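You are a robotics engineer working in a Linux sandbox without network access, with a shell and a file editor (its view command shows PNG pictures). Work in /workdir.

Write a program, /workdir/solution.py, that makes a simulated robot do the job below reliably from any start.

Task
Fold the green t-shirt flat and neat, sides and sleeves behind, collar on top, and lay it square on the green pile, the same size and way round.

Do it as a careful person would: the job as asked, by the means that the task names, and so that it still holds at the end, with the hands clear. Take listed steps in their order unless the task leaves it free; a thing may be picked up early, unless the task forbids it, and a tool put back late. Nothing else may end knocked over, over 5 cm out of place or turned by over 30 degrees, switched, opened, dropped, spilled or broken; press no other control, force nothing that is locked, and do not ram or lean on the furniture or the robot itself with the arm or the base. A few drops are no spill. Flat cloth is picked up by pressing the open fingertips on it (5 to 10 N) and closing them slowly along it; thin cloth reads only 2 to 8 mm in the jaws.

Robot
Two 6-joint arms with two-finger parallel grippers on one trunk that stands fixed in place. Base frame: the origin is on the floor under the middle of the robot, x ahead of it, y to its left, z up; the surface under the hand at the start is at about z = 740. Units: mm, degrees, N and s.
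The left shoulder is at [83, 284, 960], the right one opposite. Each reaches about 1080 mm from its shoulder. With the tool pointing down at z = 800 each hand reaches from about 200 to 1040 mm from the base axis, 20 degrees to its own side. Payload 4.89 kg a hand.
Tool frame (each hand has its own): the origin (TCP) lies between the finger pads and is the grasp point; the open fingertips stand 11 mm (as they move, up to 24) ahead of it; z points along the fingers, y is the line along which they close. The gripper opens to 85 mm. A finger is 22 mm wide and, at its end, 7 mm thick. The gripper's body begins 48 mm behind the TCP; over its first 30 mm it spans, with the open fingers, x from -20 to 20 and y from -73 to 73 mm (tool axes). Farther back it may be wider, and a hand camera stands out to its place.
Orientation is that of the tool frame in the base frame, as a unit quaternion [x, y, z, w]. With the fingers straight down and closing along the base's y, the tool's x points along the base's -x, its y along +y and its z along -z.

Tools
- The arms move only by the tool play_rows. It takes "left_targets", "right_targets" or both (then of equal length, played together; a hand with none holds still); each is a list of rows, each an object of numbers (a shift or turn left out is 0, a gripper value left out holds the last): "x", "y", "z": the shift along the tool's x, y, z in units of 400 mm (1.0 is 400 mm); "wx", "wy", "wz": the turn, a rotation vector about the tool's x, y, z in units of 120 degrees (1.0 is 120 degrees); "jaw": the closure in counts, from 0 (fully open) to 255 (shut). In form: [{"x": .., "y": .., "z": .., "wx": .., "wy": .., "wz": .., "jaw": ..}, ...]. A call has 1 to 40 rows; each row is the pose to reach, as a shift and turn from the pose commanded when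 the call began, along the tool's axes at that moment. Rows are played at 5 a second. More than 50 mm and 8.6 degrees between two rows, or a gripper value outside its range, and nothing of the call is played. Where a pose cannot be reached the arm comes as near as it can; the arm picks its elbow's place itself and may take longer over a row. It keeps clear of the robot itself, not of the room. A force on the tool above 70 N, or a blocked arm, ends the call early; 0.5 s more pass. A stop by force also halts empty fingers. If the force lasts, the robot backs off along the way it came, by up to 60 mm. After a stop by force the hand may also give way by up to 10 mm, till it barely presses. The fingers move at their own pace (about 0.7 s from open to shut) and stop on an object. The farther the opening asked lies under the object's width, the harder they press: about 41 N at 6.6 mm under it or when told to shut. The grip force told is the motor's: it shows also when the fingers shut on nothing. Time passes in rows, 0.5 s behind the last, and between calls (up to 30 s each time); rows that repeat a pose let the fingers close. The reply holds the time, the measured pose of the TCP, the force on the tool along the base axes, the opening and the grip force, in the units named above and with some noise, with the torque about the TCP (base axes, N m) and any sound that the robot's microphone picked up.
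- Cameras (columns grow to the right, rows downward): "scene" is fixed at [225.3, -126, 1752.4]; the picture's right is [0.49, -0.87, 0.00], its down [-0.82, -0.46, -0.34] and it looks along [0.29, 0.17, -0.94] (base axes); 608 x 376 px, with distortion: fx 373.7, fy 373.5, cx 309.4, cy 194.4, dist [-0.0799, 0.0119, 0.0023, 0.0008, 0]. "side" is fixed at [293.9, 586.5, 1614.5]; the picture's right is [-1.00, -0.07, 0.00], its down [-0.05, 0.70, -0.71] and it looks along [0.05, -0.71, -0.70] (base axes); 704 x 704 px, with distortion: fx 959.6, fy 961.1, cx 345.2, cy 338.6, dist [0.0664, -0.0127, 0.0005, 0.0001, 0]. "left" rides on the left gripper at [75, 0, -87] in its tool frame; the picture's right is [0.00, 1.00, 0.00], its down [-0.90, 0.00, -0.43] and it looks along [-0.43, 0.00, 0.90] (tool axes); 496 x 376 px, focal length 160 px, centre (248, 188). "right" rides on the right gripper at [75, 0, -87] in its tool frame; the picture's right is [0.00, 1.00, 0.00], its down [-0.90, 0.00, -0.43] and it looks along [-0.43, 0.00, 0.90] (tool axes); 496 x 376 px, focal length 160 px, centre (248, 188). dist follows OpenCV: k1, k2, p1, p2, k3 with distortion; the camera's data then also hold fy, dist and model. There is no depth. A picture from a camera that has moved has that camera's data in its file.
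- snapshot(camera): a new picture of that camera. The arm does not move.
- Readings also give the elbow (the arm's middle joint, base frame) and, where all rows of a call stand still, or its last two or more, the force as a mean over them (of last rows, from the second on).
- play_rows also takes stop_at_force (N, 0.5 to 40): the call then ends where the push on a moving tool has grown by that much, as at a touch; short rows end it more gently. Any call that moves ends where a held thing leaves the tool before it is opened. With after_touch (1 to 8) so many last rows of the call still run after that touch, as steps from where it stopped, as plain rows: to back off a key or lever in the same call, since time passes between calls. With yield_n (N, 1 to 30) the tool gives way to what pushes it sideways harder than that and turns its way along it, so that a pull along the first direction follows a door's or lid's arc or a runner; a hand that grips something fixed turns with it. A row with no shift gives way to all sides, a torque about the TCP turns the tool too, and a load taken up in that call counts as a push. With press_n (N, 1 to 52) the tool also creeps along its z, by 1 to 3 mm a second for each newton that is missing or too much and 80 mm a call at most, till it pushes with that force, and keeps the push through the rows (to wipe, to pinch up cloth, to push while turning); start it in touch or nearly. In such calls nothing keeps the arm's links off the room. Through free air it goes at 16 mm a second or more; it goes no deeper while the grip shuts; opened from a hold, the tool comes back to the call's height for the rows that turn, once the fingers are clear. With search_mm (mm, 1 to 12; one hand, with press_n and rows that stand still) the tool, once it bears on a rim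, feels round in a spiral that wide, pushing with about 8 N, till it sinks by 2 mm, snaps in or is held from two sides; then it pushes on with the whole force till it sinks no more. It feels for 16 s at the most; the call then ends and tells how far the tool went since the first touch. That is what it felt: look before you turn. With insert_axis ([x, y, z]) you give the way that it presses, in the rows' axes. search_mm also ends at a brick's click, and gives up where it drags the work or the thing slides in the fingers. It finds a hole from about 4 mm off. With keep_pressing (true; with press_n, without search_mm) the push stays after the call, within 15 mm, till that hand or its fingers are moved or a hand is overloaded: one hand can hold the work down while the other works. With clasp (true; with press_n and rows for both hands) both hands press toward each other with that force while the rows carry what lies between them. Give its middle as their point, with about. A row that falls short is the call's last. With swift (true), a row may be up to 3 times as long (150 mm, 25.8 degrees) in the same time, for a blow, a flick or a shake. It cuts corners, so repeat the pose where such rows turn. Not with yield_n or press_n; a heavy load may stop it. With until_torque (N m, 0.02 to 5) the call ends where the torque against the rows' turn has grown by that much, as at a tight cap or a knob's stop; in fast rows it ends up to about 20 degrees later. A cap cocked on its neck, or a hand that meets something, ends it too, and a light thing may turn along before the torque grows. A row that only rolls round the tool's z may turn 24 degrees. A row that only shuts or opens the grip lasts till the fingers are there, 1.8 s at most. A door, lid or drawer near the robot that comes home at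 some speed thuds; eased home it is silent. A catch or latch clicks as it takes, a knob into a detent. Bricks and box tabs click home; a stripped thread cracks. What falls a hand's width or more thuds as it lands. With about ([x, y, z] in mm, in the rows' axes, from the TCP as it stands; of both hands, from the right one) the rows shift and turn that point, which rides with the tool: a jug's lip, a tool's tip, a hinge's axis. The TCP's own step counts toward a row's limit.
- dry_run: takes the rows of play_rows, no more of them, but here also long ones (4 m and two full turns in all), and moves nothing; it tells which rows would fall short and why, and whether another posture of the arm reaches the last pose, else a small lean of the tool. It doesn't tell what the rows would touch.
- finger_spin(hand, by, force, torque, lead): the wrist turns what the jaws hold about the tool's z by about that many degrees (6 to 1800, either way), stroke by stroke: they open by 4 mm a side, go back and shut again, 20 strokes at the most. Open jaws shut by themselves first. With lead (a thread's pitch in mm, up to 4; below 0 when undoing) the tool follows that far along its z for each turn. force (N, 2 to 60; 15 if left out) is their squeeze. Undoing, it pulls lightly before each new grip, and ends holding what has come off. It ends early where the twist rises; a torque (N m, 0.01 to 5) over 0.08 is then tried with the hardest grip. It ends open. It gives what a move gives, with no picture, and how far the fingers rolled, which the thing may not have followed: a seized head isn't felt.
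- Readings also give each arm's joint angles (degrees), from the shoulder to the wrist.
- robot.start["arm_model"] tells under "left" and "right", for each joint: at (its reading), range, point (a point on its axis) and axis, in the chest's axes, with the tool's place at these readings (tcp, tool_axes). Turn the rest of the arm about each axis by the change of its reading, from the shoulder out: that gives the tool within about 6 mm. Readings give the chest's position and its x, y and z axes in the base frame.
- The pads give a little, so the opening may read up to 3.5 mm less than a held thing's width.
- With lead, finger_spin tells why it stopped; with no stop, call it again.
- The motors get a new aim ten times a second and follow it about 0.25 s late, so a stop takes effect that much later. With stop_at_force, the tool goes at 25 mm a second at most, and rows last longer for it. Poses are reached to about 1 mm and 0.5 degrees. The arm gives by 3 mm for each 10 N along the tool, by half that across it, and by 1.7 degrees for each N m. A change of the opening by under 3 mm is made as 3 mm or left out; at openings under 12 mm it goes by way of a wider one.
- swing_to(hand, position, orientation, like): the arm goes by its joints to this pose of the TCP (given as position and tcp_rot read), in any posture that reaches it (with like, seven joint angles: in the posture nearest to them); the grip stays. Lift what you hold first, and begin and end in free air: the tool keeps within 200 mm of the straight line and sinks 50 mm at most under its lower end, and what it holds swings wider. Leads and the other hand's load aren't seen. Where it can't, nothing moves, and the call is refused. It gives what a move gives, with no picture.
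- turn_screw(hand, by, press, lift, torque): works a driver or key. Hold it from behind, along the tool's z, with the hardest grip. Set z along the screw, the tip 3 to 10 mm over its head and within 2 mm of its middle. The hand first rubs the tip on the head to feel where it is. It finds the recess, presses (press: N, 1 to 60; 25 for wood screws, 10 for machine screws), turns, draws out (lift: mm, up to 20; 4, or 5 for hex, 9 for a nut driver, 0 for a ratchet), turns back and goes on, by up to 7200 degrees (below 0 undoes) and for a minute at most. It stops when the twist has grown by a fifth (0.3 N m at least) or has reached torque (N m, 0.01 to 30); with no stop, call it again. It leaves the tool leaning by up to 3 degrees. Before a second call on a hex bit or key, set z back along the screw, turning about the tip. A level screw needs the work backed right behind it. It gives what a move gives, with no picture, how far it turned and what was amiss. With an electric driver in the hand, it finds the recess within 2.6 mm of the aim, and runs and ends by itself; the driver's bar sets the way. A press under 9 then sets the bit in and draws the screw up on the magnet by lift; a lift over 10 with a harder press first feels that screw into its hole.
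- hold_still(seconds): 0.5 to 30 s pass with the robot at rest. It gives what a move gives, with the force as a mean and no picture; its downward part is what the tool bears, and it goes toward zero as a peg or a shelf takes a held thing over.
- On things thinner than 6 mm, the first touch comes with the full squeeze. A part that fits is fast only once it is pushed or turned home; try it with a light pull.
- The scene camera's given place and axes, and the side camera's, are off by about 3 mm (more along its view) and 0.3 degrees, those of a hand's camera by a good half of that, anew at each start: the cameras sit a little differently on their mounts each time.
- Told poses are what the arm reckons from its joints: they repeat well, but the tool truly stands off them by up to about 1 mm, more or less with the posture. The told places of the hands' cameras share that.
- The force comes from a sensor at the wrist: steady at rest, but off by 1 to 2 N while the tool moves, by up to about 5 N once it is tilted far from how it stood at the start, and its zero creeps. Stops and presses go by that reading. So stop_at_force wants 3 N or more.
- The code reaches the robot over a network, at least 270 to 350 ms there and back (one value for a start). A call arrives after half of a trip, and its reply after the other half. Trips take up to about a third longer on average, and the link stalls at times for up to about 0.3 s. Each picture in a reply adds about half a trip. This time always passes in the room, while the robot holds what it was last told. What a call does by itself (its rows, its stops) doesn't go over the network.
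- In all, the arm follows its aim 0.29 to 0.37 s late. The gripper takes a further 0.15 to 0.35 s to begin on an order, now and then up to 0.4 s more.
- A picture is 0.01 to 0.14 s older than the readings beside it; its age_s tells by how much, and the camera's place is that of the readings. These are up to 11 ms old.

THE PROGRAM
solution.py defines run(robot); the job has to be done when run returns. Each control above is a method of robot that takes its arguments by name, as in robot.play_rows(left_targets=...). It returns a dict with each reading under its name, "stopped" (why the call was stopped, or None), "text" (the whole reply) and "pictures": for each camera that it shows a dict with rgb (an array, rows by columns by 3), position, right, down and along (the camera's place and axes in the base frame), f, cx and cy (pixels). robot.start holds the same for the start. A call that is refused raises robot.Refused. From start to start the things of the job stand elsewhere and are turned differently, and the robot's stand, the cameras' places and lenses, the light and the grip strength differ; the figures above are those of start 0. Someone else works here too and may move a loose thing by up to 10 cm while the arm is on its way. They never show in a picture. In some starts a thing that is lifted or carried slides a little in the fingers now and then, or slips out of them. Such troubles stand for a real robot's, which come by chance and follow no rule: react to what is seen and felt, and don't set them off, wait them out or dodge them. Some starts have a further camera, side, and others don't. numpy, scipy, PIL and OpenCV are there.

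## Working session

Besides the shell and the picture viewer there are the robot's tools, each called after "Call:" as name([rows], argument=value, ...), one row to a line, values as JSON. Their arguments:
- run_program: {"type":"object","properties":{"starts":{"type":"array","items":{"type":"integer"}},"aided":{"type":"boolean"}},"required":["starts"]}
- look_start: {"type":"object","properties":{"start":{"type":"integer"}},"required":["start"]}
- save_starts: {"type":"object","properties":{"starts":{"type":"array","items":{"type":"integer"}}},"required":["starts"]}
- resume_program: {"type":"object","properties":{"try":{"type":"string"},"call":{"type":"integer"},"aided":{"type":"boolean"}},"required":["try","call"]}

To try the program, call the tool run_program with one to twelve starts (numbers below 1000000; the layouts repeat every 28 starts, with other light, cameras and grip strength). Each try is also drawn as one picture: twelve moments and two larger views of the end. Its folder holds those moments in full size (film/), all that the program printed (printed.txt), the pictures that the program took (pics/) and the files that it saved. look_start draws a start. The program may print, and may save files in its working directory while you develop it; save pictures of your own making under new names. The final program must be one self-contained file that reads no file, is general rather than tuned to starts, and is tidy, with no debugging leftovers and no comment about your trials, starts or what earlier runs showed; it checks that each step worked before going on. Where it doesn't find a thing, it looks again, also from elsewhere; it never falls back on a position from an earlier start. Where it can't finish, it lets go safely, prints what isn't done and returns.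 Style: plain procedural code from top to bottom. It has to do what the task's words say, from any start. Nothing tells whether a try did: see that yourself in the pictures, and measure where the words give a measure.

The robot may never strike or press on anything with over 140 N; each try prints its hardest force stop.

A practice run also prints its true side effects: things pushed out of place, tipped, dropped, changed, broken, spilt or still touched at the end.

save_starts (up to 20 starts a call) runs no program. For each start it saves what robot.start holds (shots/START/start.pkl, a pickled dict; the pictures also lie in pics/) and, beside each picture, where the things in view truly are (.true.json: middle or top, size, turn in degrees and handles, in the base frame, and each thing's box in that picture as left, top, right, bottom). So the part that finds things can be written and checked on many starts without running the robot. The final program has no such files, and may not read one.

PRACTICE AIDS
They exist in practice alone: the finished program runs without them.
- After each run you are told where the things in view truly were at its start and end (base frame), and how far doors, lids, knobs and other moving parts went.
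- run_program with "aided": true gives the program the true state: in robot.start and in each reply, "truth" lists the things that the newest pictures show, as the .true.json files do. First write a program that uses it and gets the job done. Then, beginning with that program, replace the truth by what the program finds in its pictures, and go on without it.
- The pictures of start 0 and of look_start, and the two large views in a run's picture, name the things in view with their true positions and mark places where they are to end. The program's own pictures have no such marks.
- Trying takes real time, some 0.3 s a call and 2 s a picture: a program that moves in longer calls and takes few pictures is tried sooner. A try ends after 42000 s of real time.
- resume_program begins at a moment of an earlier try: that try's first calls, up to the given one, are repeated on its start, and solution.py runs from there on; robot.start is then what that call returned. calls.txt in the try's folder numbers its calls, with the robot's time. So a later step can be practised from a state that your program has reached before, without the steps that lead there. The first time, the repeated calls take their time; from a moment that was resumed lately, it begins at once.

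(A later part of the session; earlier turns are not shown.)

```bash
cd /workdir && sed -n 800,1140p core.py; cat dev.py variants.py build.sh ed.py ms.sh
```

```text
    """Where the middle of the hem lies for folding: in reach of both arms, left of the pile. The collar points to the left."""
    near = state["table"]["near"]
    x = max(np.clip(near + 300, 555, 700), near + np.clip(790 - near, 210, 240))
    reach = np.sqrt(max(1030 ** 2 - (x + 100) ** 2, 0))
    return xy(x, max(pile_corners()[:, 1].max() + 70, -180, 420 - reach))


def hang_and_lay(view, grips, closing, lift, lays, spans, holding=(), inward=None):
    """Lift two points of the shirt, pull the cloth between them taut, and lay it down.

    lift and each of lays are lists of (middle of the hands, height, direction from the right hand to the left); the first
    of lays that the arms can follow is taken. spans has the width when lifted and the one expected. Inward is given when
    the hands take an edge, not tips.
    """
    slant, best = 0 if inward is None else 90, None
    for lay in lays:
        ways = {}
        for hand in HANDS:
            offset = slant + 180 * round((closing[hand] - lift[0][2] - slant) / 180)
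            ways[hand] = [(grips[hand], closing[hand])]
            for keys, span in zip((lift, lay), spans):
                ways[hand] += [(at(middle + SIDE[hand] * toward(line) * span / 2, z), line + offset) for middle, z, line in keys]
        poses, room = plan(ways, holding)
        if best is None or room > best[0]:
            best = room, poses, lay
        if room > 12:
            break
    _, poses, lay = best
    if not (poses and pinch({hand: poses[hand] for hand in HANDS if hand not in holding}, view, inward)
            and carry(poses, 1, 1 + len(lift), 60)):
        set_down()
        return False
    outward = at(toward(lift[-1][2]), 0)
    move({hand: [shifted(state["pose"][hand], SIDE[hand] * outward * (spans[1] - spans[0] + 90) / 2)] for hand in HANDS}, 10, stop_at_force=3)
    more = (norm(fingertips("left") - fingertips("right")) - 12 - spans[1]) / 2
    poses = {hand: [[raised(hand, shifted(pose, SIDE[hand] * more * at(toward(key[2]), 0)), 0) for pose in leg]
                    for leg, key in zip(poses[hand][-len(lay):], lay)] for hand in HANDS}
    pause = 0 if inward is None else 2
    if not (all(map(holds, HANDS)) and (not pause or carry(poses, 0, pause, 44)) and carry(poses, pause, step=44)):
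        set_down()
        return False
    let_go()
    return True


def lay_by_tips(grips, closing, holding=()):
    """Lay the shirt down from two tips, away from the robot. Returns the places of the tips, or None."""
    near = state["table"]["near"]
    y = min(work_place()[1] + 260, state["table"]["left"] - 280)
    start = max(near + 15, 370)
    end = min(start + 460, 975)
    middle = (grips["left"] + grips["right"])[:2] / 2
    line = 90 + wrap(bearing(grips["left"] - grips["right"]) - 90)
    span = min(norm(grips["left"] - grips["right"]) + 40, 470)
    lift = [(xy(start + 60, y), TABLE + 450, 90)]
    if not holding:
        lift.insert(0, ((middle + lift[0][0]) / 2, TABLE + 300, (line + 90) / 2))
    lay = [(xy(start, y), TABLE + 440, 90), (xy(start + 110, y), TABLE + 340, 90), (xy(end, y), TABLE + 22, 90)]
    laid = hang_and_lay(None, grips, closing, lift, [lay], (span, 540), holding)
    return [fingertips(hand)[:2] for hand in HANDS] if laid else None


def draw_out(points):
    """Hang the shirt from a tip on its left, trail it over the table, and take the trailing tip with the other hand."""
    grip, inward = tip_grip(points, np.argmax(points @ toward(140 if lies_open(points) else 90)))
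    inward = wrap(inward + 90) - 90
    x, y = max(state["table"]["near"] + 200, 520), max(work_place()[1], -200)
    poses, _ = plan({"left": [(at(grip, TABLE + 3), inward), (at(grip, TABLE + 300), inward), (at((x, y + 40), TABLE + 660), -90),
                              (at((x, y + 200), TABLE + 530), -90), (at((x, y + 440 + VAR['trail']), TABLE + 300), -90)]})
    travel({"right": rest_pose("right")})
    if not (pinch(poses) and carry(poses, 1, 3, 70) and carry(poses, 3)):
        set_down()
        return None
    travel({"right": viewpoint("right", at((x, y + 150 + 0.6 * VAR['trail']), TABLE), 360, -90)})
    mask = shirt_in(overhead([look("right")]))
    if mask is None:
        set_down()
        return None
    points = outline(mask)
    grip, inward = tip_grip(points, np.argmax(np.where(points[:, 1] < points[:, 1].min() + 110, points @ [0.9, -1], -np.inf)))
    return lay_by_tips({"left": fingertips("left"), "right": at(grip, TABLE + 3)}, {"left": -90, "right": inward}, ["left"])


def lay_by_apex(points, ends):
    """The shirt lies doubled along the line between the ends: take the tip farthest from it, and the far end."""
    apex = np.argmax(abs((points - ends[0]) @ left_of(unit(ends[1] - ends[0]))))
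    end = max(ends, key=lambda end: norm(end - points[apex]))
    far = np.argmax(np.where(norm(points - end) < 90, norm(points - points[apex]), 0))
    tips = dict(zip(HANDS, sorted((tip_grip(points, i) for i in (apex, far)), key=lambda tip: -tip[0][1])))
    return lay_by_tips({hand: at(tips[hand][0], TABLE + 3) for hand in HANDS}, {hand: tips[hand][1] for hand in HANDS})


def face_up(view):
    return ((view["flame"] | view["white"]) & view["shirt"]).sum() * PIXEL ** 2 > 600


def lay_by_hem(view, hem):
    """Lift the shirt by the corners of its hem and lay it across the table at the work place, face down where the arms can."""
    along = unit(hem[1] - hem[0])
    inward = left_of(along)
    corners = [corner_grip(view["shirt"] & (norm(GRID - corner) < 90), way * along - inward) + BITE * inward
               for corner, way in zip(hem, (-1, 1))]
    turn_over = face_up(view) if abs(along[0]) > 0.9 else along[1] < 0
    right, left = corners[::-1] if turn_over else corners
    line = 90 + wrap(bearing(left - right) - 90)
    place = work_place()
    limit = min(state["table"]["left"] - 20, np.sqrt(1010 ** 2 - (place[0] - 195) ** 2) - 340)
    drag = np.clip(limit - place[1] - LENGTH, 15, 100)
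    top = place + xy(0, LENGTH + drag)
    lift = [((left + right) / 2 + 60 * inward, TABLE + 200, line)]
    lays = [[((lift[0][0] + top) / 2, TABLE + LENGTH + 40, (line + skew) / 2), (top, TABLE + LENGTH + 10, skew),
             (top - xy(0, 110), TABLE + 400, skew), (top - xy(0, 310), TABLE + 250, skew / 2), (top - xy(0, 435), TABLE + 100, 0),
             (place + xy(0, 14 + drag / 3), TABLE + 25, 0), (place + xy(0, 14), TABLE + 12, 0)] for skew in (0, 12, 24, 36)]
    return hang_and_lay(view, {"left": at(left, TABLE + 2), "right": at(right, TABLE + 2)}, dict.fromkeys(HANDS, bearing(inward)),
                        lift, lays, (norm(left - right), HEM - 20), inward=inward)


def open_out(view, steps, ends):
    """Take the next step toward a spread shirt, and add its name to the steps so far.

    Ends are the two tips by which the shirt was last laid down, if it was. Returns the new ones, or None.
    """
    points = view["outline"]
    hem = find_hem(points)
    if hem and steps[-1:] == ["hem"] and norm(hem[1] - hem[0]) < 0.88 * HEM:
        hem = None                 # a corner is tucked in, and another grip on it would keep it so
    if hem and steps[-3:] != ["hem"] * 3:
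        steps.append("hem")
        lay_by_hem(view, hem)
        return None
    if ends and steps[-3:] != ["apex"] * 3:
        steps.append("apex")
        return lay_by_apex(points, ends)
    steps.append("tip")
    return draw_out(points)


def ready_to_fold(view):
    """The frame of the shirt if it lies flat and face down at the work place, else None."""
    body = measure_body(view["outline"])
    in_place = body and norm(body["origin"] - work_place()) < 75 and abs(bearing(body["ahead"]) - 90) < 15
    return body if in_place and not face_up(view) else None


# ---------------------------------------------------------------- folding

def fold(view, corners, inward, reaches, land):
    """Pinch an edge at its corners and lay it over inward, about a crease that lies that far from each corner."""
    ways = {}
    for hand, corner in corners.items():
        grip, reach = corner + BITE * inward, max(reaches[hand] - BITE, 15)
        ways[hand] = [(at(grip + inward * reach * (1 - np.cos(a)), TABLE + 2 + 0.8 * reach * np.sin(a) + land * a / np.pi), bearing(inward))
                      for a in np.radians(np.arange(0, 181, 30))]
    poses, _ = plan(ways)
    if len(corners) == 1:
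        travel({hand: rest_pose(hand) for hand in HANDS})
    if poses and pinch(poses, view, inward):
        carry(poses, step=35)
        set_down()


def crease(u):
    """How far from the middle line the sides are folded, at that distance from the hem.

    A flap rolls open a little when the shirt is carried, so the crease lies inside the pile's edge, most of all at the hem.
    """
    return state["pile"]["width"] / 2 - VAR['waist'] + (VAR['waist'] - VAR['shoulder']) * u / (0.92 * LENGTH)


def fold_side(view, body, way, hands):
    """Fold one side onto the back: the left hand takes the sleeve, the right one the corner of the hem."""
    origin, ahead, out = body["origin"], body["ahead"], way * left_of(body["ahead"])
    cloth, upper = view["shirt"] & on_table(30), (GRID - origin) @ ahead > LENGTH / 2
    corners = {"left": corner_grip(cloth & upper, out + 0.35 * ahead), "right": corner_grip(cloth & ~upper, out - ahead)}
    low, high = [origin + ahead * u + out * (crease(u) + 5 * way) for u in (0, LENGTH)]     # the upper flap draws tighter
    inward = -way * left_of(unit(high - low))
    fold(view, {hand: corners[hand] for hand in hands}, inward, {hand: (low - corners[hand]) @ inward for hand in hands}, 14)


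def fold_sides(view, body):
    """Fold both sides onto the back, and again what still lies beyond a crease. Returns the new view and frame, or None."""
    for folds_left in range(5, -1, -1):
        beyond = {way: side_profile(view["outline"], body, way) - crease(STATIONS) for way in (-1, 1)}
        print('    beyond', *beyond.values())
        if min(np.median(part[4:]) for part in beyond.values()) < -20:
            break
        unfolded = [way for way in beyond if beyond[way].max() > 20]
        if not unfolded:
            return view, body
        if folds_left:
            halves = dict(zip(("right", "left"), np.split(beyond[unfolded[0]], [4])))
            fold_side(view, body, unfolded[0], [hand for hand in HANDS if halves[hand].max() > 20])
            view = find_shirt(body["origin"] + body["ahead"] * LENGTH / 2, 350, TABLE + 8)
            body = view and fit_body(view["outline"], body["origin"], body["ahead"], body["width"])
            if not body:
                break
    return None


def fold_hem(view, body):
    """Fold the lower half onto the back of the upper one. Returns a view of the folded shirt and its rectangle, or None."""
    for _ in range(3):
        ahead = body["ahead"]
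        corners = {hand: corner_grip(view["shirt"], -SIDE[hand] * left_of(ahead) - ahead) for hand in HANDS}
        middle = body["origin"] + ahead * body["length"] / 2
        fold(view, corners, ahead, {hand: (middle - corners[hand]) @ ahead for hand in HANDS}, 28)
        view = find_shirt(middle + ahead * LENGTH / 4, 280, TABLE + 12)
        packet = view and measure_packet(view["outline"], ahead)
        if packet:
            return view, packet
        body = view and fit_body(view["outline"], body["origin"], ahead)
        if not body:
            break
    return None


# ---------------------------------------------------------------- stacking

def carry_to_pile(view, packet):
    """Lift the folded shirt by its fold and lay it on the pile, collar first, which turns it face up. Returns whether it got there."""
    pile, ahead = state["pile"], packet["ahead"]
    corners = [corner_grip(view["shirt"], way * left_of(ahead) - ahead, 16) for way in (1, -1)]
    u, v = in_frame(np.array(corners), packet["centre"], ahead)
    middle, half = packet["centre"] + ahead * (u.max() + BITE), min(abs(v).min(), VAR['grip'])
    length, top, line, goal = pile["length"], pile["top"], bearing(ahead) - 90, bearing(pile["ahead"]) + 90
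    final = pile["centre"] - pile["ahead"] * (length / 2 - 19)
    offsets = {"left": min(half, 78), "right": -half}
    for sooner in range(0, 61, 15):    # where the pile is hard to reach, the collar is set down short of its place
        keys = [(middle + 60 * ahead, TABLE + 130, line), (middle + 150 * ahead, top + length + 25, line)]
        keys += [(final + pile["ahead"] * out, top + z, goal) for out, z in (
            (length - 12 - sooner, length + 25), (length - 20 - sooner, length - 15), (0.52 * length, 0.62 * length), (35, 60), (0, 20))]
        poses, room = plan({hand: [(at(middle + v * toward(line), TABLE + 4), line + 90)]
                            + [(at(c + (v + SIDE[hand] * VAR['taut']) * toward(a), z), a + 90) for c, z, a in keys] for hand, v in offsets.items()})
        if room > -8:
            break
    if not (poses and pinch(poses, view, ahead, 50, 9)):
        return False
    lifted = carry(poses, 1, 4, 45)
    if lifted:
        carry(poses, 4, step=30)
    set_down()
    return lifted


def fold_and_stack(view, body):
    """Fold the spread shirt and lay it on the pile. Returns whether it got there."""
    strip = fold_sides(view, body)
    view, packet = strip and fold_hem(*strip) or (None, None)
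    for _ in range(3):
        if not packet:
            break
        follow_pile()
        if carry_to_pile(view, packet):
            return True
        view = find_shirt(packet["centre"], 280, TABLE + 12)
        packet = view and not face_up(view) and measure_packet(view["outline"], packet["ahead"])
    return False


def inspect_pile():
    """Whether the shirt lies on the pile, and whether it lies there square, face up and the same way round."""
    pile = state["pile"]
    pictures = look_at_pile(pile["centre"])
    view = overhead(pictures[1:], pile["top"] + 12)
    parts = blobs(view["cloth"], 3, 25000)
    if not parts:
        return False, False
    part = min(parts, key=lambda part: norm(GRID[part].mean(0) - pile["centre"]))
    mark = logo(view, part)
    there = top_height(pictures, pile["flame"]) > pile["top"] + 4
    offsets, size = np.array(in_frame(outline(part), pile["centre"], pile["ahead"])), xy(pile["length"], pile["width"])
    within = (abs(offsets).max(1) < size / 2 + 25).all() and (np.ptp(offsets, axis=1) < size + [34, 28]).all()
    print('    inspect', offsets.min(1), offsets.max(1), size, there, mark and (mark[0] - pile['flame'], mark[1] @ pile['ahead']))
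    return there, bool(there and within and mark and norm(mark[0] - pile["flame"]) < 28 and mark[1] @ pile["ahead"] > 0.9)


def take_back():
    """Lift the shirt off the pile by its chest and put it down at the work place."""
    pile = state["pile"]
    chest, closing, high = pile["centre"] + 30 * pile["ahead"], bearing(pile["ahead"]), pile["top"] + 430
    poses, _ = plan({"right": [(at(chest, pile["top"] + 16), closing), (at(chest, high), closing),
                               (at(work_place() + xy(-50, 170), high), closing)]})
    travel({"left": rest_pose("left")})
    if pinch(poses):
        carry(poses)
    set_down()


# ---------------------------------------------------------------- the job

def do_job():
    """Look at the shirt and take the step that it needs, until it lies on the pile. Returns what isn't done, or None."""
    view = find_pile()
    if not view:
        return "the pile wasn't found, so the shirt is neither folded nor stacked"
    mask = shirt_in(view)
    centre = work_place() + xy(0, LENGTH / 2) if mask is None else GRID[mask].mean(0).astype(float)
    steps, ends = [], None
    for steps_left in range(VAR['steps'], -1, -1):
        view = find_shirt(centre)
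        if not view:
            return "the shirt wasn't found, so it isn't folded and stacked"
        body = ready_to_fold(view)
        print('    steps', steps, body)
        if body:
            steps, ends = [], None
            if fold_and_stack(view, body):
                there, neat = inspect_pile()
                if neat:
                    return None
                if there and steps_left < 5:
                    return "the shirt is on the pile, but not neat and square"
                if there:
                    take_back()
            if VAR.get('once'): return 'once'
        elif steps_left:
            ends = open_out(view, steps, ends)
        follow_pile()
        centre = work_place() + xy(0, LENGTH / 2)
    return "the shirt could not be spread and folded, so it isn't on the pile"


def run(robot):
    state.update(robot=robot, reading=robot.start, camera={}, balance={}, doubt=False)
    state["pose"] = {hand: measured(hand) for hand in HANDS}
    try:
        for hand in HANDS:
            look(hand, robot.start["pictures"].get(hand))
        undone = do_job()
    except robot.Refused as refusal:
        undone = f"the shirt isn't folded and stacked, as the robot refused a move ({refusal})"
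        set_down()
    travel({hand: rest_pose(hand) for hand in HANDS})
    print(f"Not done: {undone}." if undone else "The shirt lies folded on the pile.")

# ================================================================ dev hooks
import os as _os, sys as _sys, time as _time, pickle as _pickle, traceback as _tb
_run, _overhead, _plan = run, overhead, plan
_D = dict(n=0, v=0, t0=0, truth=None)
def _shirt():
    for t in _D['truth'] or []:
        if t['name'] == 'green t-shirt': return t
def _where():
    return '/'.join(f.name for f in _tb.extract_stack()[:-2] if f.name in globals() and f.name not in ('run', 'play', 'move', 'do_job', 'open_out', 'fold_and_stack') and not f.name.startswith('_'))
class _Log:
    def __init__(s, robot): s.robot = robot; s.start = robot.start; s.Refused = robot.Refused
    def __getattr__(s, name):
        def call(**kw):
            r = getattr(s.robot, name)(**kw); _D['n'] += 1
            if r.get('truth'): _D['truth'] = r['truth']
            if 'time' in r:
                P = [arm(h, np.array(r[h + '_position']), Rotation.from_quat(r[h + '_tcp_rot'])) for h in HANDS]
                print(f"#{_D['n']} [{_time.time() - _D['t0']:.0f}s] {_where()} t={r['time']}", *[f"{h[0]} {r[h + '_position']} F{r[h + '_ft_force']} o{r[h + '_opening']}" for h in HANDS], 'gap %.0f' % gap(P[0][0], P[1][0])[0], flush=True)
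                extra = [l for l in r['text'].split('\n') if l and not l.startswith(('left_', 'right_', 'time', 'chest', 'left joints', 'right joints'))]
                if extra: print('    !', extra, [r[h + '_tcp_rot'] for h in HANDS])
            return r
        return call
def overhead(pictures, z=TABLE + 4):
    view = _overhead(pictures, z); w = _where()
    if 'still_there' in w: return view
    _D['v'] += 1; name = 'v%02d' % _D['v']; t = _shirt()
    print('    view', name, 'after call', _D['n'], w, *(['truth', t['own_corners'], 'neck', t['neck'], 'open', t['lies_open'], 'top', t['top_z']] if t else []))
    _pickle.dump(([{k: v for k, v in p.items() if k != 'whole'} for p in pictures], z, _D['truth'], {k: state.get(k) for k in ('table', 'pile', 'balance')}, w), open(name + '.pkl', 'wb'))
    return view
def plan(ways, holding=()):
    poses, room = _plan(ways, holding)
    print('    plan room %.0f' % max(room, -999), *['\n      %s %s' % (h, [(int(arm(h, *q[-1])[1][0]), int(np.degrees(np.arccos(np.clip(-q[-1][1].apply(UP)[2], -1, 1)))), int(roll_of(h, q[-1]))) for q in w]) for h, w in (poses or {}).items()])
    return poses, room
_carry = carry
def carry(poses, start=1, end=None, step=48):
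    r = _carry(poses, start, end, step)
    if end == 4:
        state['robot'].snapshot(camera='scene'); t = _shirt(); print('    hang', t and (t['own_corners'], t['corners'], t['neck']))
    return r
def run(robot):
    _sys.stdout = open('log.txt', 'w', buffering=1); _D['t0'] = _time.time(); _D['truth'] = robot.start.get('truth')
    np.set_printoptions(precision=2, suppress=True, legacy='1.25')
    k = int(_os.getcwd().split('start')[-1].split('_')[0]); exec(open('/workdir/variants.py').read(), dict(VAR=VAR, k=k)); print('VAR', VAR)
    print([t for t in _D['truth'] or [] if t['name'].startswith('folded')][:1])
    _run(_Log(robot))
L = [36, 39, 41, 42, 43, 44, 45, 47, 48, 51, 59, 62]
i = L.index(k) if k in L else k
waist, shoulder = [(24, 9), (18, 11), (14, 12)][i % 3]
VAR.update(steps=5, once=True, waist=waist, shoulder=shoulder, grip=[100, 68][i % 2], taut=[0, 3][(i // 6) % 2], trail=[0, 100][(i // 2) % 2])
cat /workdir/core.py /workdir/dev.py > /workdir/solution.py
class Ed:
    def __init__(me,f='core.py'): me.f=f; me.s=open(f).read()
    def rep(me,a,b):
        assert me.s.count(a)==1,(me.s.count(a),a); me.s=me.s.replace(a,b)
    def cut(me,a,b,new):
        i=me.s.index(a); j=me.s.index(b,i) if b else len(me.s); me.s=me.s[:i]+new+me.s[j:]
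    def save(me): open(me.f,'w').write(me.s)
sh build.sh
echo "$@" | tr ' ' '\n' | OMP_NUM_THREADS=1 xargs -P2 -I{} sh -c 'python3 mock.py {} $(( {} % 2 )) 2>&1 | tail -5'
for k in "$@"; do python3 - $k <<'P'
import sys,re
k=sys.argv[1]; L=open(f'/tmp/m_start{k}/log.txt').read().split('\n'); out=[];pend=[]
for l in L:
    if 'plan room' in l: pend.append(l.split()[2])
    elif l.startswith('#') and pend: out.append(l.split()[2].split('/')[0][:9]+':'+','.join(pend)); pend=[]
g=min(int(l.split()[-1]) for l in L if l.startswith('#'))
print(k,*out,'| gap',g,re.findall(r't=(\S+)','\n'.join(l for l in L if l.startswith('#')))[-1],L[-2][:40])
P
done
```

```bash
cd /workdir && ls && ls runs 2>/dev/null | head; cat e4.py e6.py vw.py mock.py
```

```text
__pycache__
build.sh
c1.py
c2.py
c3.py
c4.py
calib.py
core.py
core_007.py
core_008.py
core_010.py
core_011.py
core_012.py
crop.py
dev.py
e1.py
e2.py
e3.py
e4.py
e5.py
e6.py
e7.py
ed.py
edit12.py
fin.py
geo.py
h1.py
hm.py
lay.py
lg.py
lib.py
mk.py
mock.py
mont.py
ms.sh
outl.pkl
p1.py
pics
runs
shots
solution.py
start0
summ.py
t1.py
t10.py
t2.py
t3.py
t4.py
t5.py
t6.py
t7.py
t8.py
t9.py
tables.json
variants.py
vw.py
003_start4
004_start10
004_start11
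004_start14
004_start4
004_start7
004_start9
005_start0
005_start1
005_start11
# pre-transfer packet and final pile pictures of a batch, in their own frames
import glob,pickle,sys,re,numpy as np
from vw import *
run=sys.argv[1]; ks=sys.argv[2:]
tiles=[]
S=1.25
def grid(c,a,half=160):
    M=np.array([a,left_of(a)]); r=np.arange(half,-half,-1/S)
    return np.stack(np.meshgrid(r,r,indexing='ij'),-1)@M+c
def tile(pics,c,a,z,txt,box=None):
    g=grid(c,a); pts=np.dstack([g,np.full(g.shape[:2],z)]).astype(np.float32)
    p=min(pics,key=lambda p:norm(np.array(p['position'][:2])-c))
    im=sample(p,pts)[0]; im=np.clip(im*(150/np.percentile(im[...,1],60))*.8,0,255).astype(np.uint8)[...,::-1].copy()
    h=im.shape[0]//2
    if box: cv2.rectangle(im,(int(h-box[1]/2*S),int(h-box[0]/2*S)),(int(h+box[1]/2*S),int(h+box[0]/2*S)),(0,255,255))
    cv2.putText(im,txt,(4,14),0,.45,(255,255,255),1); return im
for k in ks:
    fs=sorted(glob.glob(f'runs/{run}_start{k}/v*.pkl')); W=[(f,pickle.load(open(f,'rb'))[4]) for f in fs]
    var=re.search(r'VAR (.*)',open(f'runs/{run}_start{k}/log.txt').read()).group(1); var=eval(var)
    txt=' '.join(str(v) for kk,v in var.items() if kk not in('steps','once'))
    pk=[f for f,w in W if w.startswith('fold_hem')]; ins=[f for f,w in W if w.startswith('inspect')]
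    row=[]
    if pk:
        view,truth,where,pics=load(pk[-1]); pts=outline(shirt_in(view)); r=rectangle(pts,xy(0,1))
        u,v=in_frame(pts,r['centre'],r['ahead'])
        print(k,'packet L %.0f W %.0f'%(r['length'],r['width']),'ptp %.0f %.0f'%(np.ptp(u),np.ptp(v)),end=' | ')
        row.append(tile(pics,r['centre'],r['ahead'],TABLE+14,f'{k} {txt}',(244,215)))
    else: row.append(np.zeros((400,400,3),np.uint8))
    if ins:
        view,truth,where,pics=load(ins[-1])
        start=eval(re.search(r"^(\[\{'name': 'folded.*)$",open(f'runs/{run}_start{k}/log.txt').read(),re.M).group(1))[0]
        c=np.array(start['centre'][:2]); a=toward(start['yaw']+90); M=np.array([a,left_of(a)])
        s=[x for x in truth if x['name']=='green t-shirt'][0]
        L=lambda q:tuple(int(round(v)) for v in M@(np.array(q[:2])-c))
        im=tile(pics[-1:],c,a,795,f'top {s["top_z"]-781:.0f}',(244,215))
        for q,col in [(x,(0,0,255)) for x in s['corners']]+[(x,(255,0,0)) for x in s['own_corners'][:2]]+[(s['neck'],(255,0,255))]:
            u,v=L(q); cv2.circle(im,(int(200-v*S),int(200-u*S)),3,col,-1)
        print('mid',L(s['centre']),'corners',sorted(L(q) for q in s['corners']),'hem',[L(q) for q in s['own_corners'][:2]],'neck',L(s['neck']),int(s['neck'][2]-781),'top',int(s['top_z']-781),{kk:s[kk] for kk in s if kk in('size','yaw')},end='')
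        row.append(im)
    else: row.append(np.zeros((400,400,3),np.uint8))
    print(); tiles.append(np.hstack(row))
while len(tiles)%2: tiles.append(tiles[0]*0)
rows=[np.hstack(tiles[i:i+2]) for i in range(0,len(tiles),2)]
for n in range(0,len(rows),3): cv2.imwrite(f'pics/e4_{n//3}.png',np.vstack(rows[n:n+3]))
import glob,pickle,sys,re,numpy as np
from vw import *
run=sys.argv[1]; tiles=[]
np.set_printoptions(precision=0,suppress=True,linewidth=200)
for k in sys.argv[2:]:
    L=open(f'runs/{run}_start{k}/log.txt').read().split('\n')
    rows=[l for l in L if l.startswith('#') and 'carry_to_pile' in l]
    if not rows: continue
    def P(l): m=re.findall(r'[lr] (\[.*?\]) F(\[.*?\]) o(\S+)',l); return [np.array(eval(x[0])) for x in m],[float(x[2]) for x in m]
    calls=[l for l in open(f'runs/{run}_start{k}/calls.txt')]
    pin=[l for l in rows if l.split()[2].endswith('pinch')][-1]; car=[l for l in rows if l.split()[2].endswith('carry')]
    fs=sorted(glob.glob(f'runs/{run}_start{k}/v*.pkl')); W=[(f,pickle.load(open(f,'rb'))[4]) for f in fs]
    view,truth,where,pics=load([f for f,w in W if w.startswith('fold_hem')][-1]); t=[x for x in truth if x['name']=='green t-shirt'][0]
    mask=shirt_in(view); pts=outline(mask); r=rectangle(pts,xy(0,1))
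    F=lambda q:np.array(in_frame(np.array(q[:2],float),r['centre'],r['ahead']))
    g,o=P(pin)
    print(k,'ahead %.1f'%bearing(r['ahead']),'open',o,'tcp',F(g[0]),F(g[1]),'neck',F(t['neck']),'hem',*map(F,t['own_corners'][:2]),'sleeves',*map(F,t['own_corners'][2:]),'fold corners',*sorted(map(F,t['corners']),key=lambda q:q[0])[:2])
    h=eval(re.search(r'hang (.*)','\n'.join(L)).group(1)); g,o=P(car[0]); m=(g[0]+g[1])/2; lf=unit((g[0]-g[1])[:2]); ah=-left_of(lf)
    H=lambda q:np.array([(q[:2]-m[:2])@ah,(q[:2]-m[:2])@lf,q[2]-m[2]+24])
    print('    hang span %.0f dz %.0f'%(norm((g[0]-g[1])[:2]),g[0][2]-g[1][2]),o,'neck',H(np.array(h[2])),'hem',*[H(np.array(q)) for q in h[0][:2]],'sleeves',*[H(np.array(q)) for q in h[0][2:]])
    start=eval(re.search(r"^(\[\{'name': 'folded.*)$",'\n'.join(L),re.M).group(1))[0]; c=np.array(start['centre'][:2]); a=toward(start['yaw']+90)
    G=lambda q:np.array(in_frame(np.array(q[:2],float),c,a))
    v2,tr,_,_=load([f for f,w in W if 'inspect' in w][-1]); t2=[x for x in tr if x['name']=='green t-shirt'][0]; g,o=P(car[-1])
    print('    laid tcp',G(g[0]),G(g[1]),'z',g[0][2]-781,g[1][2]-781,'neck',G(t2['neck']),'hem',*map(G,t2['own_corners'][:2]),'sleeves',*map(G,t2['own_corners'][2:]),'fold corners',*sorted(map(G,t2['corners']),key=lambda q:q[0])[:2], 'pile err',G(state['pile']['centre']),'%.1f'%wrap(bearing(state['pile']['ahead'])-bearing(a)))
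    i=L.index(rows[0]); print('   ',L[i-2].strip()[:150]); print('   ',L[i-1].strip()[:150])
import sys, pickle, glob, re, cv2, numpy as np, core
from core import *
def load(f):
    pics,z,truth,st,where=pickle.load(open(f,'rb'))
    core.state.update(st); 
    if core.state.get('balance') is None: core.state['balance']={}
    return overhead(pics,z),truth,where,pics
def tile(f,half=330,size=330,centre=None):
    view,truth,where,pics=load(f)
    t=[x for x in truth or [] if x['name']=='green t-shirt']
    im=np.clip(view['image']*1.3,0,255).astype(np.uint8)[...,::-1].copy()
    c=centre
    if c is None:
        m=shirt_in(view) if state.get('pile') else None
        if where=='' or 'check' in where or m is None: c=state['pile']['centre'] if state.get('pile') else xy(700,0)
        else: c=(GRID[m].min(0)+GRID[m].max(0))/2
    k=size/(2*half/PIXEL)
    px=to_pixels(np.array(c,float))
    M=np.array([[k,0,size/2-k*px[0]],[0,k,size/2-k*px[1]]],np.float32)
    out=cv2.warpAffine(im,M,(size,size),flags=cv2.INTER_CUBIC)
    def P(p): q=to_pixels(np.array(p[:2],float)); return tuple(int(v) for v in (M[:,:2]@q+M[:,2]))
    if t:
        for i,p in enumerate(t[0]['own_corners']): cv2.circle(out,P(p),3,(0,0,255) if i<2 else (255,0,255),-1); cv2.putText(out,str(i),P(p),0,.4,(255,255,255),1)
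        cv2.circle(out,P(t[0]['neck']),3,(255,255,0),-1)
    if state.get('pile'): cv2.polylines(out,[np.array([P(p) for p in pile_corners()])],True,(0,255,255),1)
    cv2.putText(out,re.sub(r'runs/|start|.pkl','',f)+' '+where[-22:],(3,12),0,.38,(0,255,255),1)
    return out
if __name__=='__main__':
    out,cols,half,size=sys.argv[1],*map(int,sys.argv[2:5])
    fs=[]
    for a in sys.argv[5:]:
        if ':' in a:
            d,i,j=a.split(':'); L=sorted(glob.glob(f'runs/{d}/v*.pkl'))[int(i) if i else None:int(j) if j else None]; fs+=L+[None]*((-len(L))%cols if len(L)>1 else 0)
        else: fs+=sorted(glob.glob(a))
    ims=[tile(f,half,size) if f else np.zeros((size,size,3),np.uint8) for f in fs]
    ims+=[np.zeros((size,size,3),np.uint8)]*((-len(ims))%cols)
    cv2.imwrite(f'pics/{out}.png',np.vstack([np.hstack(ims[i:i+cols]) for i in range(0,len(ims),cols)]))
"""Kinematic stand-in for the robot: catches programming errors before a slow run. The table shows recorded views."""
import pickle, sys, os, json, numpy as np, cv2
from scipy.spatial.transform import Rotation as Rot
sys.path.insert(0,'/workdir')
import solution as s
class Robot:
    class Refused(Exception): pass
    def __init__(me,k):
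        me.start=pickle.load(open(f'/workdir/shots/{k}/start.pkl','rb'))
        f=[f for f in os.listdir(f'/workdir/shots/{k}/pics') if 'scene' in f and 'true' in f][0]
        me.truth=json.load(open(f'/workdir/shots/{k}/pics/'+f))['things']; me.start['truth']=me.truth
        me.pose={h:(np.array(me.start[h+'_position']),Rot.from_quat(me.start[h+'_tcp_rot'])) for h in ('left','right')}; me.t=0
        me.cam={}; me.open={'left':85.,'right':85.}; me.stage=0
        for h in me.pose:
            pic=me.start['pictures'][h]; p,R=me.pose[h]
            me.cam[h]={k:R.inv().apply(np.array(pic[k])-(p if k=='position' else 0)) for k in ('position','right','down','along')}
        me.pile=[t for t in me.truth if t['name'].startswith('folded')][0]; me.heap=np.array(me.truth[0]['centre'][:2])
        import lay; lay.setup(k%28); t=lay.state['table']; me.near=(t['near']+8,t['left']-3)
    def world(me):
        im=np.zeros((660,1000,3),np.float32)+[120,118,115]; near,left=me.near; G=s.GRID
        im[(G[...,0]>near)&(G[...,0]<near+700)&(G[...,1]<left)&(G[...,1]>left-1400)]=s.WOOD; im=np.ascontiguousarray(im,np.float32)
        def poly(pts,o,a,c=(55,88,62)):
            u=s.toward(a); cv2.fillPoly(im,[(s.to_pixels(np.array([o+p[0]*u+p[1]*s.left_of(u) for p in pts]))*16).astype(np.int32)],c,shift=4)
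        box=lambda a,b,w:[(a,-w),(b,-w),(b,w),(a,w)]
        def packet(o,a): poly(box(-110,110,100),o,a); poly([(-40,-25),(30,0),(-40,25)],o,a,(230,160,50)); poly(box(-70,-48,36),o,a,(220,220,215))
        packet(np.array(me.pile['centre'][:2]),me.pile['yaw']+90); me.flat=im.copy()
        im[:]=0
        half=[(0,172),(290,172),(290,215),(400,272),(445,175),(457,92),(475,55),(460,0)]; full=half+[(u,-v) for u,v in half[::-1]]
        st=me.stage
        if st==0: poly([(-90,0),(-60,-90),(20,-110),(100,-30),(60,60),(0,150),(-40,60)],me.heap,0)
        else:
            H=s.work_place()
            if me.open['left']<10 and st==1: poly([(100,-60),(100,60),(500,40),(500,-40)],np.array([max(near+200,520),max(H[1],-200)]),90)
            elif st==1: poly([(0,-270),(0,270),(-20,270),(-330,-100)] if me.apex else box(-330,0,168),np.array([min(max(near+15,370)+460,975),H[1]+260]),0)
            elif st==2 and me.apex: poly(box(-330,0,168),np.array([min(max(near+15,370)+460,975),H[1]+260]),0)
            else:
                st-=me.apex
                if st==2: poly(full,H,90)
                if st==3: poly([(u,max(v,-92)) for u,v in full],H,90)
                if st==4: poly([(u,np.clip(v,-92,92)) for u,v in full],H,90)
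                if st==5: poly([(max(u,232),np.clip(v,-92,92)) for u,v in full],H,90)
        return im
    apex=0
    def reply(me):
        r=dict(stopped=None,text='',time=round(me.t,1),pictures={})
        for h,(p,R) in me.pose.items():
            r[h+'_position']=np.round(p,1).tolist(); r[h+'_tcp_rot']=R.as_quat().tolist(); r[h+'_ft_force']=[0,0,0]; r[h+'_opening']=me.open[h]; r[h+'_ft_torque']=[0,0,0]
        return r
    def play_rows(me,left_targets=None,right_targets=None,swift=False,**kw):
        if left_targets and right_targets: assert len(left_targets)==len(right_targets)
        for h,t in (('left',left_targets),('right',right_targets)):
            if not t: continue
            if kw.get('stop_at_force')==3: t=t[:max(1,len(t)//2)]
            assert 1<=len(t)<=40; p0,R0=me.pose[h]; p,R=p0,R0; n=len(t)
            for q in t:
                p1=p0+R0.apply(np.array([q.get(k,0) for k in 'xyz'])*400); R1=R0*Rot.from_rotvec(np.radians(np.array([q.get('w'+k,0) for k in 'xyz'])*120))
                m=3 if swift else 1
                assert np.linalg.norm(p1-p)<=50*m and np.degrees((R.inv()*R1).magnitude())<=8.6*m,(np.linalg.norm(p1-p),np.degrees((R.inv()*R1).magnitude()))
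                assert 0<=q.get('jaw',0)<=255
                if 'jaw' in q:
                    if me.open[h]<10 and q['jaw']<255: assert 'let_go' in [f.name for f in __import__('traceback').extract_stack()],'opened a holding hand'
                    if h=='left' and q['jaw']==255 and me.open[h]>10: me.stage+=1
                    me.open[h]=3. if q['jaw']==255 else 30.
                p,R=p1,R1
            me.pose[h]=(p,R)
        me.t+=n*.2+.8; return me.reply()
    def hold_still(me,seconds): me.t+=seconds; return me.reply()
    def snapshot(me,camera):
        pic=dict(me.start['pictures'][camera])
        if camera in me.pose:
            p,R=me.pose[camera]
            for k,v in me.cam[camera].items(): pic[k]=(R.apply(v)+(p if k=='position' else 0)).tolist()
            H,W=pic['rgb'].shape[:2]; v,u=np.mgrid[0:H,0:W]; shirt=me.world()
            d=np.array(pic['along'])+((u-pic['cx'])/pic['f'])[...,None]*np.array(pic['right'])+((v-pic['cy'])/pic['f'])[...,None]*np.array(pic['down'])
            def at(im,z):
                P=np.array(pic['position'])+d*((z-pic['position'][2])/np.minimum(d[...,2],-1e-3))[...,None]; q=s.to_pixels(P[...,:2]).astype(np.float32)
                return cv2.remap(im,q[...,0],q[...,1],cv2.INTER_NEAREST)
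            base=me.flat.copy(); pm=~((base==s.WOOD).all(-1)|(base[...,0]==120)); pile=base*pm[...,None]; base[pm]=s.WOOD
            out=at(base,740)
            for im,z in ((shirt,744),(pile.astype(np.float32),781)):
                o=at(im,z); out=np.where(o.sum(-1,keepdims=True)>0,o,out)
            pic['rgb']=cv2.GaussianBlur(out,(0,0),.6).astype(np.uint8)
        return dict(stopped=None,text='',pictures={camera:pic},truth=me.truth)
if __name__=='__main__':
    k=int(sys.argv[1]); os.makedirs(f'/tmp/m_start{k}',exist_ok=True); os.chdir(f'/tmp/m_start{k}')
    r=Robot(k); r.apex=int(sys.argv[2]) if len(sys.argv)>2 else 0; s.run(r)
```

View /workdir/pics/e4_0.png

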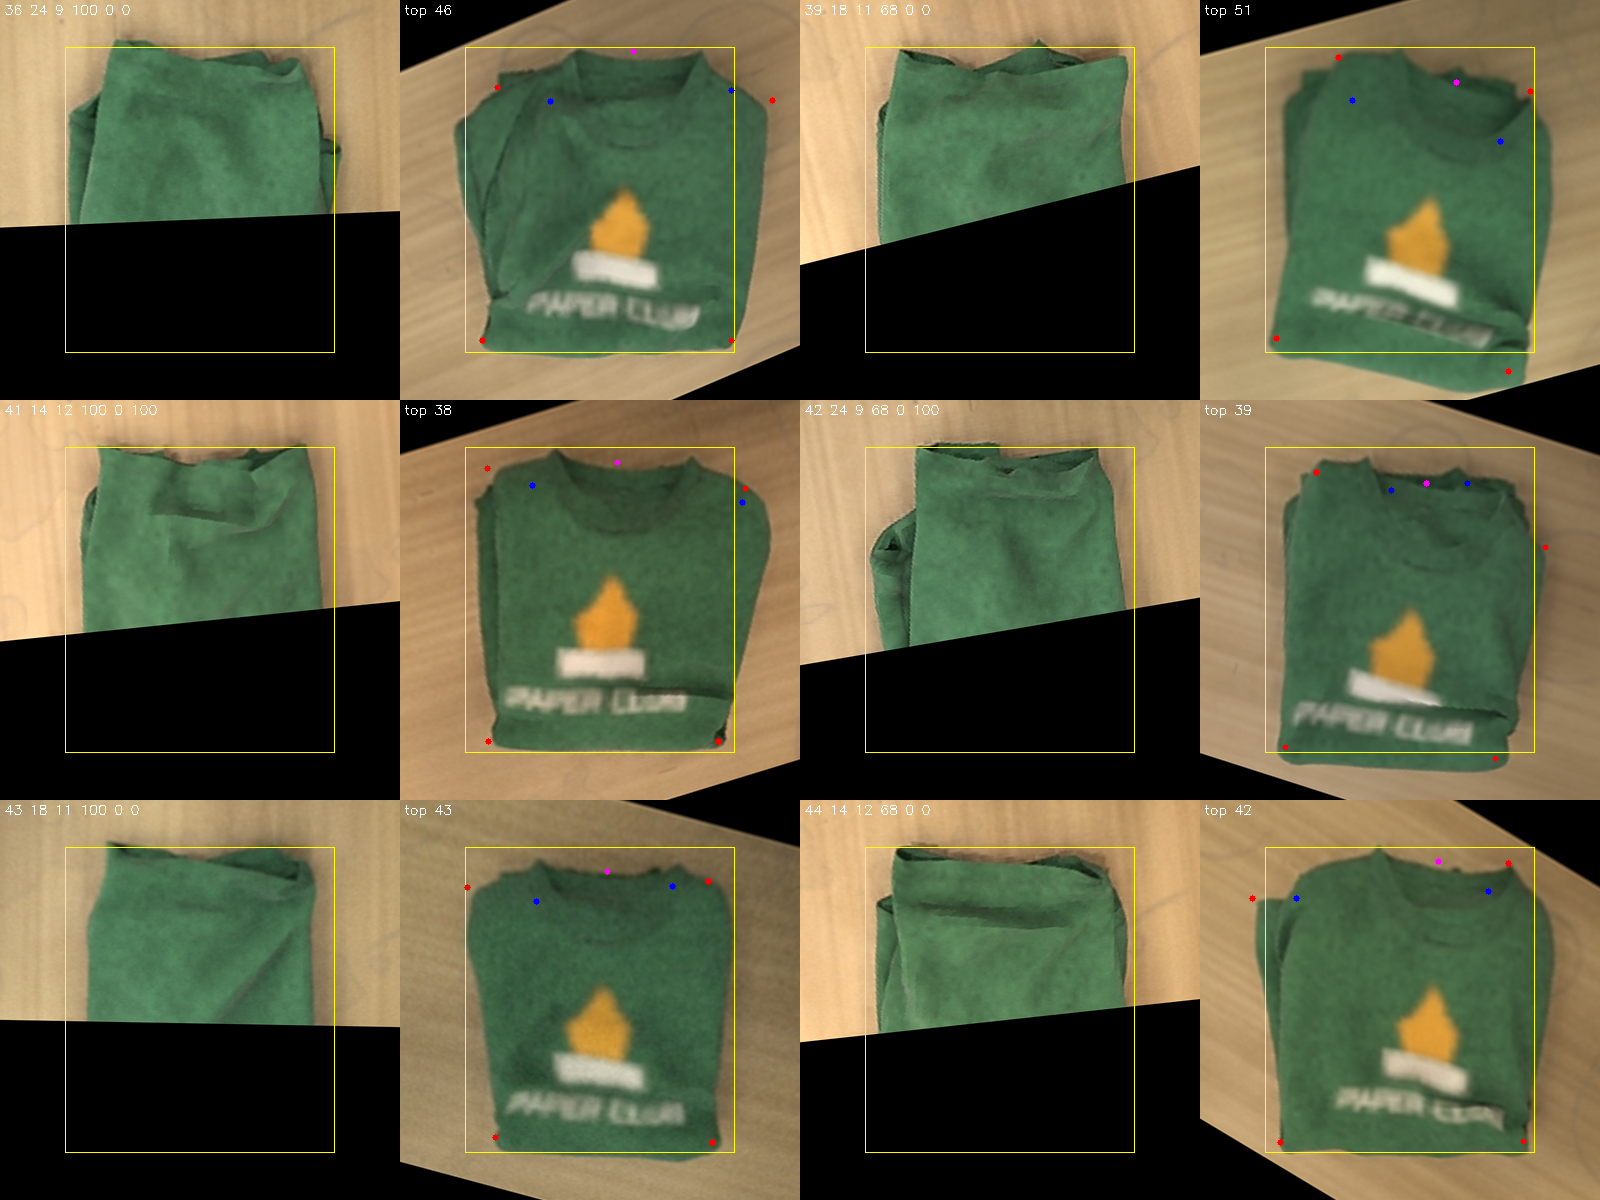

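```bash
cd /workdir && python3 e6.py 012 36 39 41 42 43 44 47 48 51 59 2>&1 | grep -v '^    left\|^    right' | cut -c1-260; ls runs/012_start43 runs/012_start43/film; grep -n 'carry_to_pile' runs/012_start43/log.txt | cut -c1-220
```

```text
36 ahead 87.7 open [8.0, 7.2] tcp [-87. -79.] [-86.  94.] neck [113.   0.] hem [74. -5.] [91. 13.] sleeves [ -3. -21.] [ 19. -34.] fold corners [-113.  104.] [-109.  -98.]
    hang span 168 dz 2 [6.4, 6.4] neck [  25.  -16. -231.] hem [ -10.   44. -203.] [ -15.  -97. -227.] sleeves [  -3.   -3. -147.] [  -2.   36. -138.]
    laid tcp [-101.   76.] [-101.  -92.] z 41.0 40.0 neck [119. -27.] hem [79. 40.] [  88. -105.] sleeves [ 43. -17.] [26. 33.] fold corners [-112. -105.] [-112.   94.] pile err [-4. -3.] 0.3
39 ahead 75.7 open [7.7, 9.6] tcp [-78. -70.] [-77.  77.] neck [105.  23.] hem [101.   1.] [104.  40.] sleeves [-51.  48.] [55.  8.] fold corners [-128.   90.] [-100. -107.]
    hang span 144 dz 2 [6.4, 8.0] neck [  24.  -35. -211.] hem [  -0.   40. -207.] [ -19.  -81. -194.] sleeves [ -0. -61. -60.] [  16.    8. -168.]
    laid tcp [-101.   64.] [-99. -83.] z 46.89999999999998 49.0 neck [ 94. -45.] hem [80. 38.] [ 47. -80.] sleeves [-61. -54.] [60. -8.] fold corners [-137.  -87.] [-111.   99.] pile err [-4. -5.] -0.6
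41 ahead 84.5 open [6.5, 4.3] tcp [-86. -78.] [-85.  83.] neck [106.  12.] hem [108.  -6.] [117.  46.] sleeves [ 2. 40.] [42. 31.] fold corners [-111.   88.] [-106.  -93.]
    hang span 169 dz -9 [4.7, 4.0] neck [  31.   12. -206.] hem [  25.   57. -204.] [ -33. -110. -217.] sleeves [   2.  -80. -135.] [  18.   -3. -159.]
    laid tcp [-102.   72.] [-101.  -83.] z 45.299999999999955 42.60000000000002 neck [110. -14.] hem [92. 54.] [  78. -114.] sleeves [ 32. -87.] [ 53. -30.] fold corners [-113.  -95.] [-113.   89.] pile err [-3. -7.] -0.7
42 ahead 80.4 open [6.8, 7.5] tcp [-88. -67.] [-85.  73.] neck [91.  9.] hem [108.  21.] [129.  12.] sleeves [-19. -29.] [-1. 11.] fold corners [-128.   78.] [-106.  -99.]
    hang span 146 dz 1 [6.0, 6.4] neck [  36.  -18. -202.] hem [ -16.    5. -213.] [  -4.  -44. -229.] sleeves [  -0.   28. -105.] [  -5.    0. -152.]
    laid tcp [-102.   60.] [-107.  -83.] z 42.60000000000002 44.200000000000045 neck [ 93. -21.] hem [88.  7.] [ 93. -54.] sleeves [ 2. 13.] [41. -7.] fold corners [-127.  -76.] [-118.   92.] pile err [-5. -5.] 0.3
43 ahead 91.0 open [6.8, 6.8] tcp [-88. -76.] [-87.  81.] neck [103.  -1.] hem [112.  -6.] [117.  20.] sleeves [-69.  49.] [48. 13.] fold corners [-114.   89.] [-109.  -83.]
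    hang span 160 dz -1 [4.3, 6.0] neck [  17.   -3. -224.] hem [ -24.   49. -222.] [ -20.  -48. -219.] sleeves [ -7. -43. -52.] [   4.    3. -179.]
    laid tcp [-101.   72.] [-102.  -87.] z 43.0 45.299999999999955 neck [103.  -6.] hem [79. 51.] [ 91. -58.] sleeves [-51. -56.] [71. -3.] fold corners [-114.  -90.] [-110.   84.] pile err [-4. -3.] -0.0
44 ahead 83.7 open [5.5, 7.8] tcp [-84. -68.] [-83.  76.] neck [107.   5.] hem [106.  -5.] [98. 30.] sleeves [ -1. -42.] [-5.  9.] fold corners [-116.   94.] [-107.  -99.]
    hang span 140 dz 0 [4.1, 6.7] neck [  19.  -18. -225.] hem [  -9.   90. -209.] [  -1.  -59. -226.] sleeves [ -22.   20. -135.] [   9.   13. -152.]
    laid tcp [-101.   63.] [-103.  -75.] z 41.700000000000045 43.200000000000045 neck [111. -31.] hem [81. 83.] [ 87. -71.] sleeves [26.  6.] [36.  6.] fold corners [-114.   96.] [-113.  -99.] pile err [-5. -4.] 0.3
47 ahead 85.7 open [7.2, 7.2] tcp [-89. -69.] [-89.  77.] neck [105.   2.] hem [102.  -4.] [91. 22.] sleeves [  7. -34.] [16. 66.] fold corners [-113.   97.] [-111.  -86.]
    hang span 143 dz -1 [6.0, 6.0] neck [  21.  -16. -223.] hem [  -5.   70. -225.] [ -15.  -81. -217.] sleeves [ -18.   -6. -154.] [   9.  -28. -167.]
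    laid tcp [-98.  66.] [-101.  -81.] z 47.39999999999998 47.700000000000045 neck [110. -13.] hem [84. 75.] [  76. -107.] sleeves [ 41. -12.] [ 57. -32.] fold corners [-118.   84.] [-114.  -98.] pile err [-4. -4.] -0.1
48 ahead 80.7 open [7.7, 7.3] tcp [-85. -78.] [-84.  83.] neck [96. 13.] hem [112.   1.] [117.  21.] sleeves [  0. -38.] [-7. 70.] fold corners [-124.   85.] [-107.  -92.]
    hang span 176 dz 1 [6.4, 5.9] neck [  39.    3. -207.] hem [ -13.   33. -201.] [ -22.  -88. -225.] sleeves [  -1.   -5. -155.] [  28.  -60. -129.]
    laid tcp [-102.   88.] [-101.  -81.] z 45.60000000000002 42.5 neck [98. -4.] hem [86. 43.] [  85. -106.] sleeves [ 43. -14.] [ 32. -54.] fold corners [-122.  -82.] [-121.   90.] pile err [-4. -1.] 0.3
51 ahead 91.5 open [8.8, 8.2] tcp [-77. -68.] [-76.  77.] neck [114.  -5.] hem [99.  1.] [113.  29.] sleeves [ -5. -27.] [14. 62.] fold corners [-110.  -94.] [-99.  97.]
    hang span 173 dz -8 [7.1, 6.1] neck [  24.  -24. -212.] hem [  -1.   53. -208.] [ -15. -110. -204.] sleeves [  -3.  -37. -134.] [  13.  -34. -151.]
    laid tcp [-102.   87.] [-100.  -72.] z 40.89999999999998 42.799999999999955 neck [115. -10.] hem [95. 70.] [  72. -116.] sleeves [ 42. -35.] [ 61. -28.] fold corners [-115. -101.] [-110.   92.] pile err [-3. -3.] -0.1
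59 ahead 88.2 open [6.8, 6.5] tcp [-93. -78.] [-93.  89.] neck [96.  5.] hem [103.   4.] [131.  20.] sleeves [-17. -44.] [-2. 48.] fold corners [-115.   94.] [-111.  -96.]
    hang span 192 dz -8 [5.2, 4.7] neck [  18.   21. -199.] hem [  29.   59. -213.] [ -22. -112. -236.] sleeves [  -2.   13. -118.] [   4.  -31. -127.]
    laid tcp [-104.   89.] [-101.  -88.] z 42.5 40.299999999999955 neck [108.  -1.] hem [114.  69.] [  91. -113.] sleeves [23.  8.] [ 37. -36.] fold corners [-114.   85.] [-105. -102.] pile err [-4. -2.] 0.1
runs/012_start43:
calls.txt
film
film.png
log.txt
pics
printed.txt
solution.py
v01.pkl
v02.pkl
v03.pkl
v04.pkl
v05.pkl
v06.pkl
v07.pkl
v08.pkl
v09.pkl
v10.pkl
v11.pkl
v12.pkl
v13.pkl
v14.pkl
v15.pkl
v16.pkl
v17.pkl
v18.pkl
v19.pkl
v20.pkl
v21.pkl
v22.pkl

runs/012_start43/film:
00_0s.png
01_20s.png
02_42s.png
03_58s.png
04_76s.png
05_98s.png
06_123s.png
07_161s.png
08_196s.png
09_220s.png
10_264s.png
11_287s.png
139:#99 [4928s] carry_to_pile/pinch/travel t=256.7 l [624.4, 326.0, 823.9] F[0.4, -0.5, 1.4] o49.9 r [466.1, 322.6, 825.1] F[0.2, -0.1, 0.5] o49.9 gap 31
140:#101 [5016s] carry_to_pile/pinch t=260.9 l [625.1, 325.0, 769.4] F[-0.4, -1.1, 5.1] o50.4 r [466.3, 322.6, 771.2] F[-0.8, -0.4, 2.0] o49.9 gap 30
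141:#102 [5170s] carry_to_pile/pinch t=263.8 l [624.6, 347.6, 772.3] F[-0.1, -3.2, 7.7] o6.8 r [467.5, 346.7, 770.4] F[-0.6, -2.8, 9.2] o6.8 gap 32
142:#103 [5421s] carry_to_pile/carry/carry t=270.8 l [596.5, -20.2, 1059.0] F[-0.1, -1.0, 0.4] o4.3 r [636.5, -174.9, 1060.1] F[-1.5, -0.3, 0.8] o6.0 gap 44
144:#105 [5521s] carry_to_pile/carry/carry t=275.1 l [384.3, -76.6, 824.0] F[1.5, -0.4, 2.9] o4.3 r [424.3, -230.2, 826.3] F[-1.1, -1.2, 0.9] o6.0 gap 43
145:#106 [5569s] carry_to_pile/set_down/let_go t=276.9 l [383.8, -76.7, 822.8] F[-0.4, -0.7, 1.1] o32.4 r [424.3, -230.1, 826.3] F[-1.4, -1.3, 0.7] o31.9 gap 42
```

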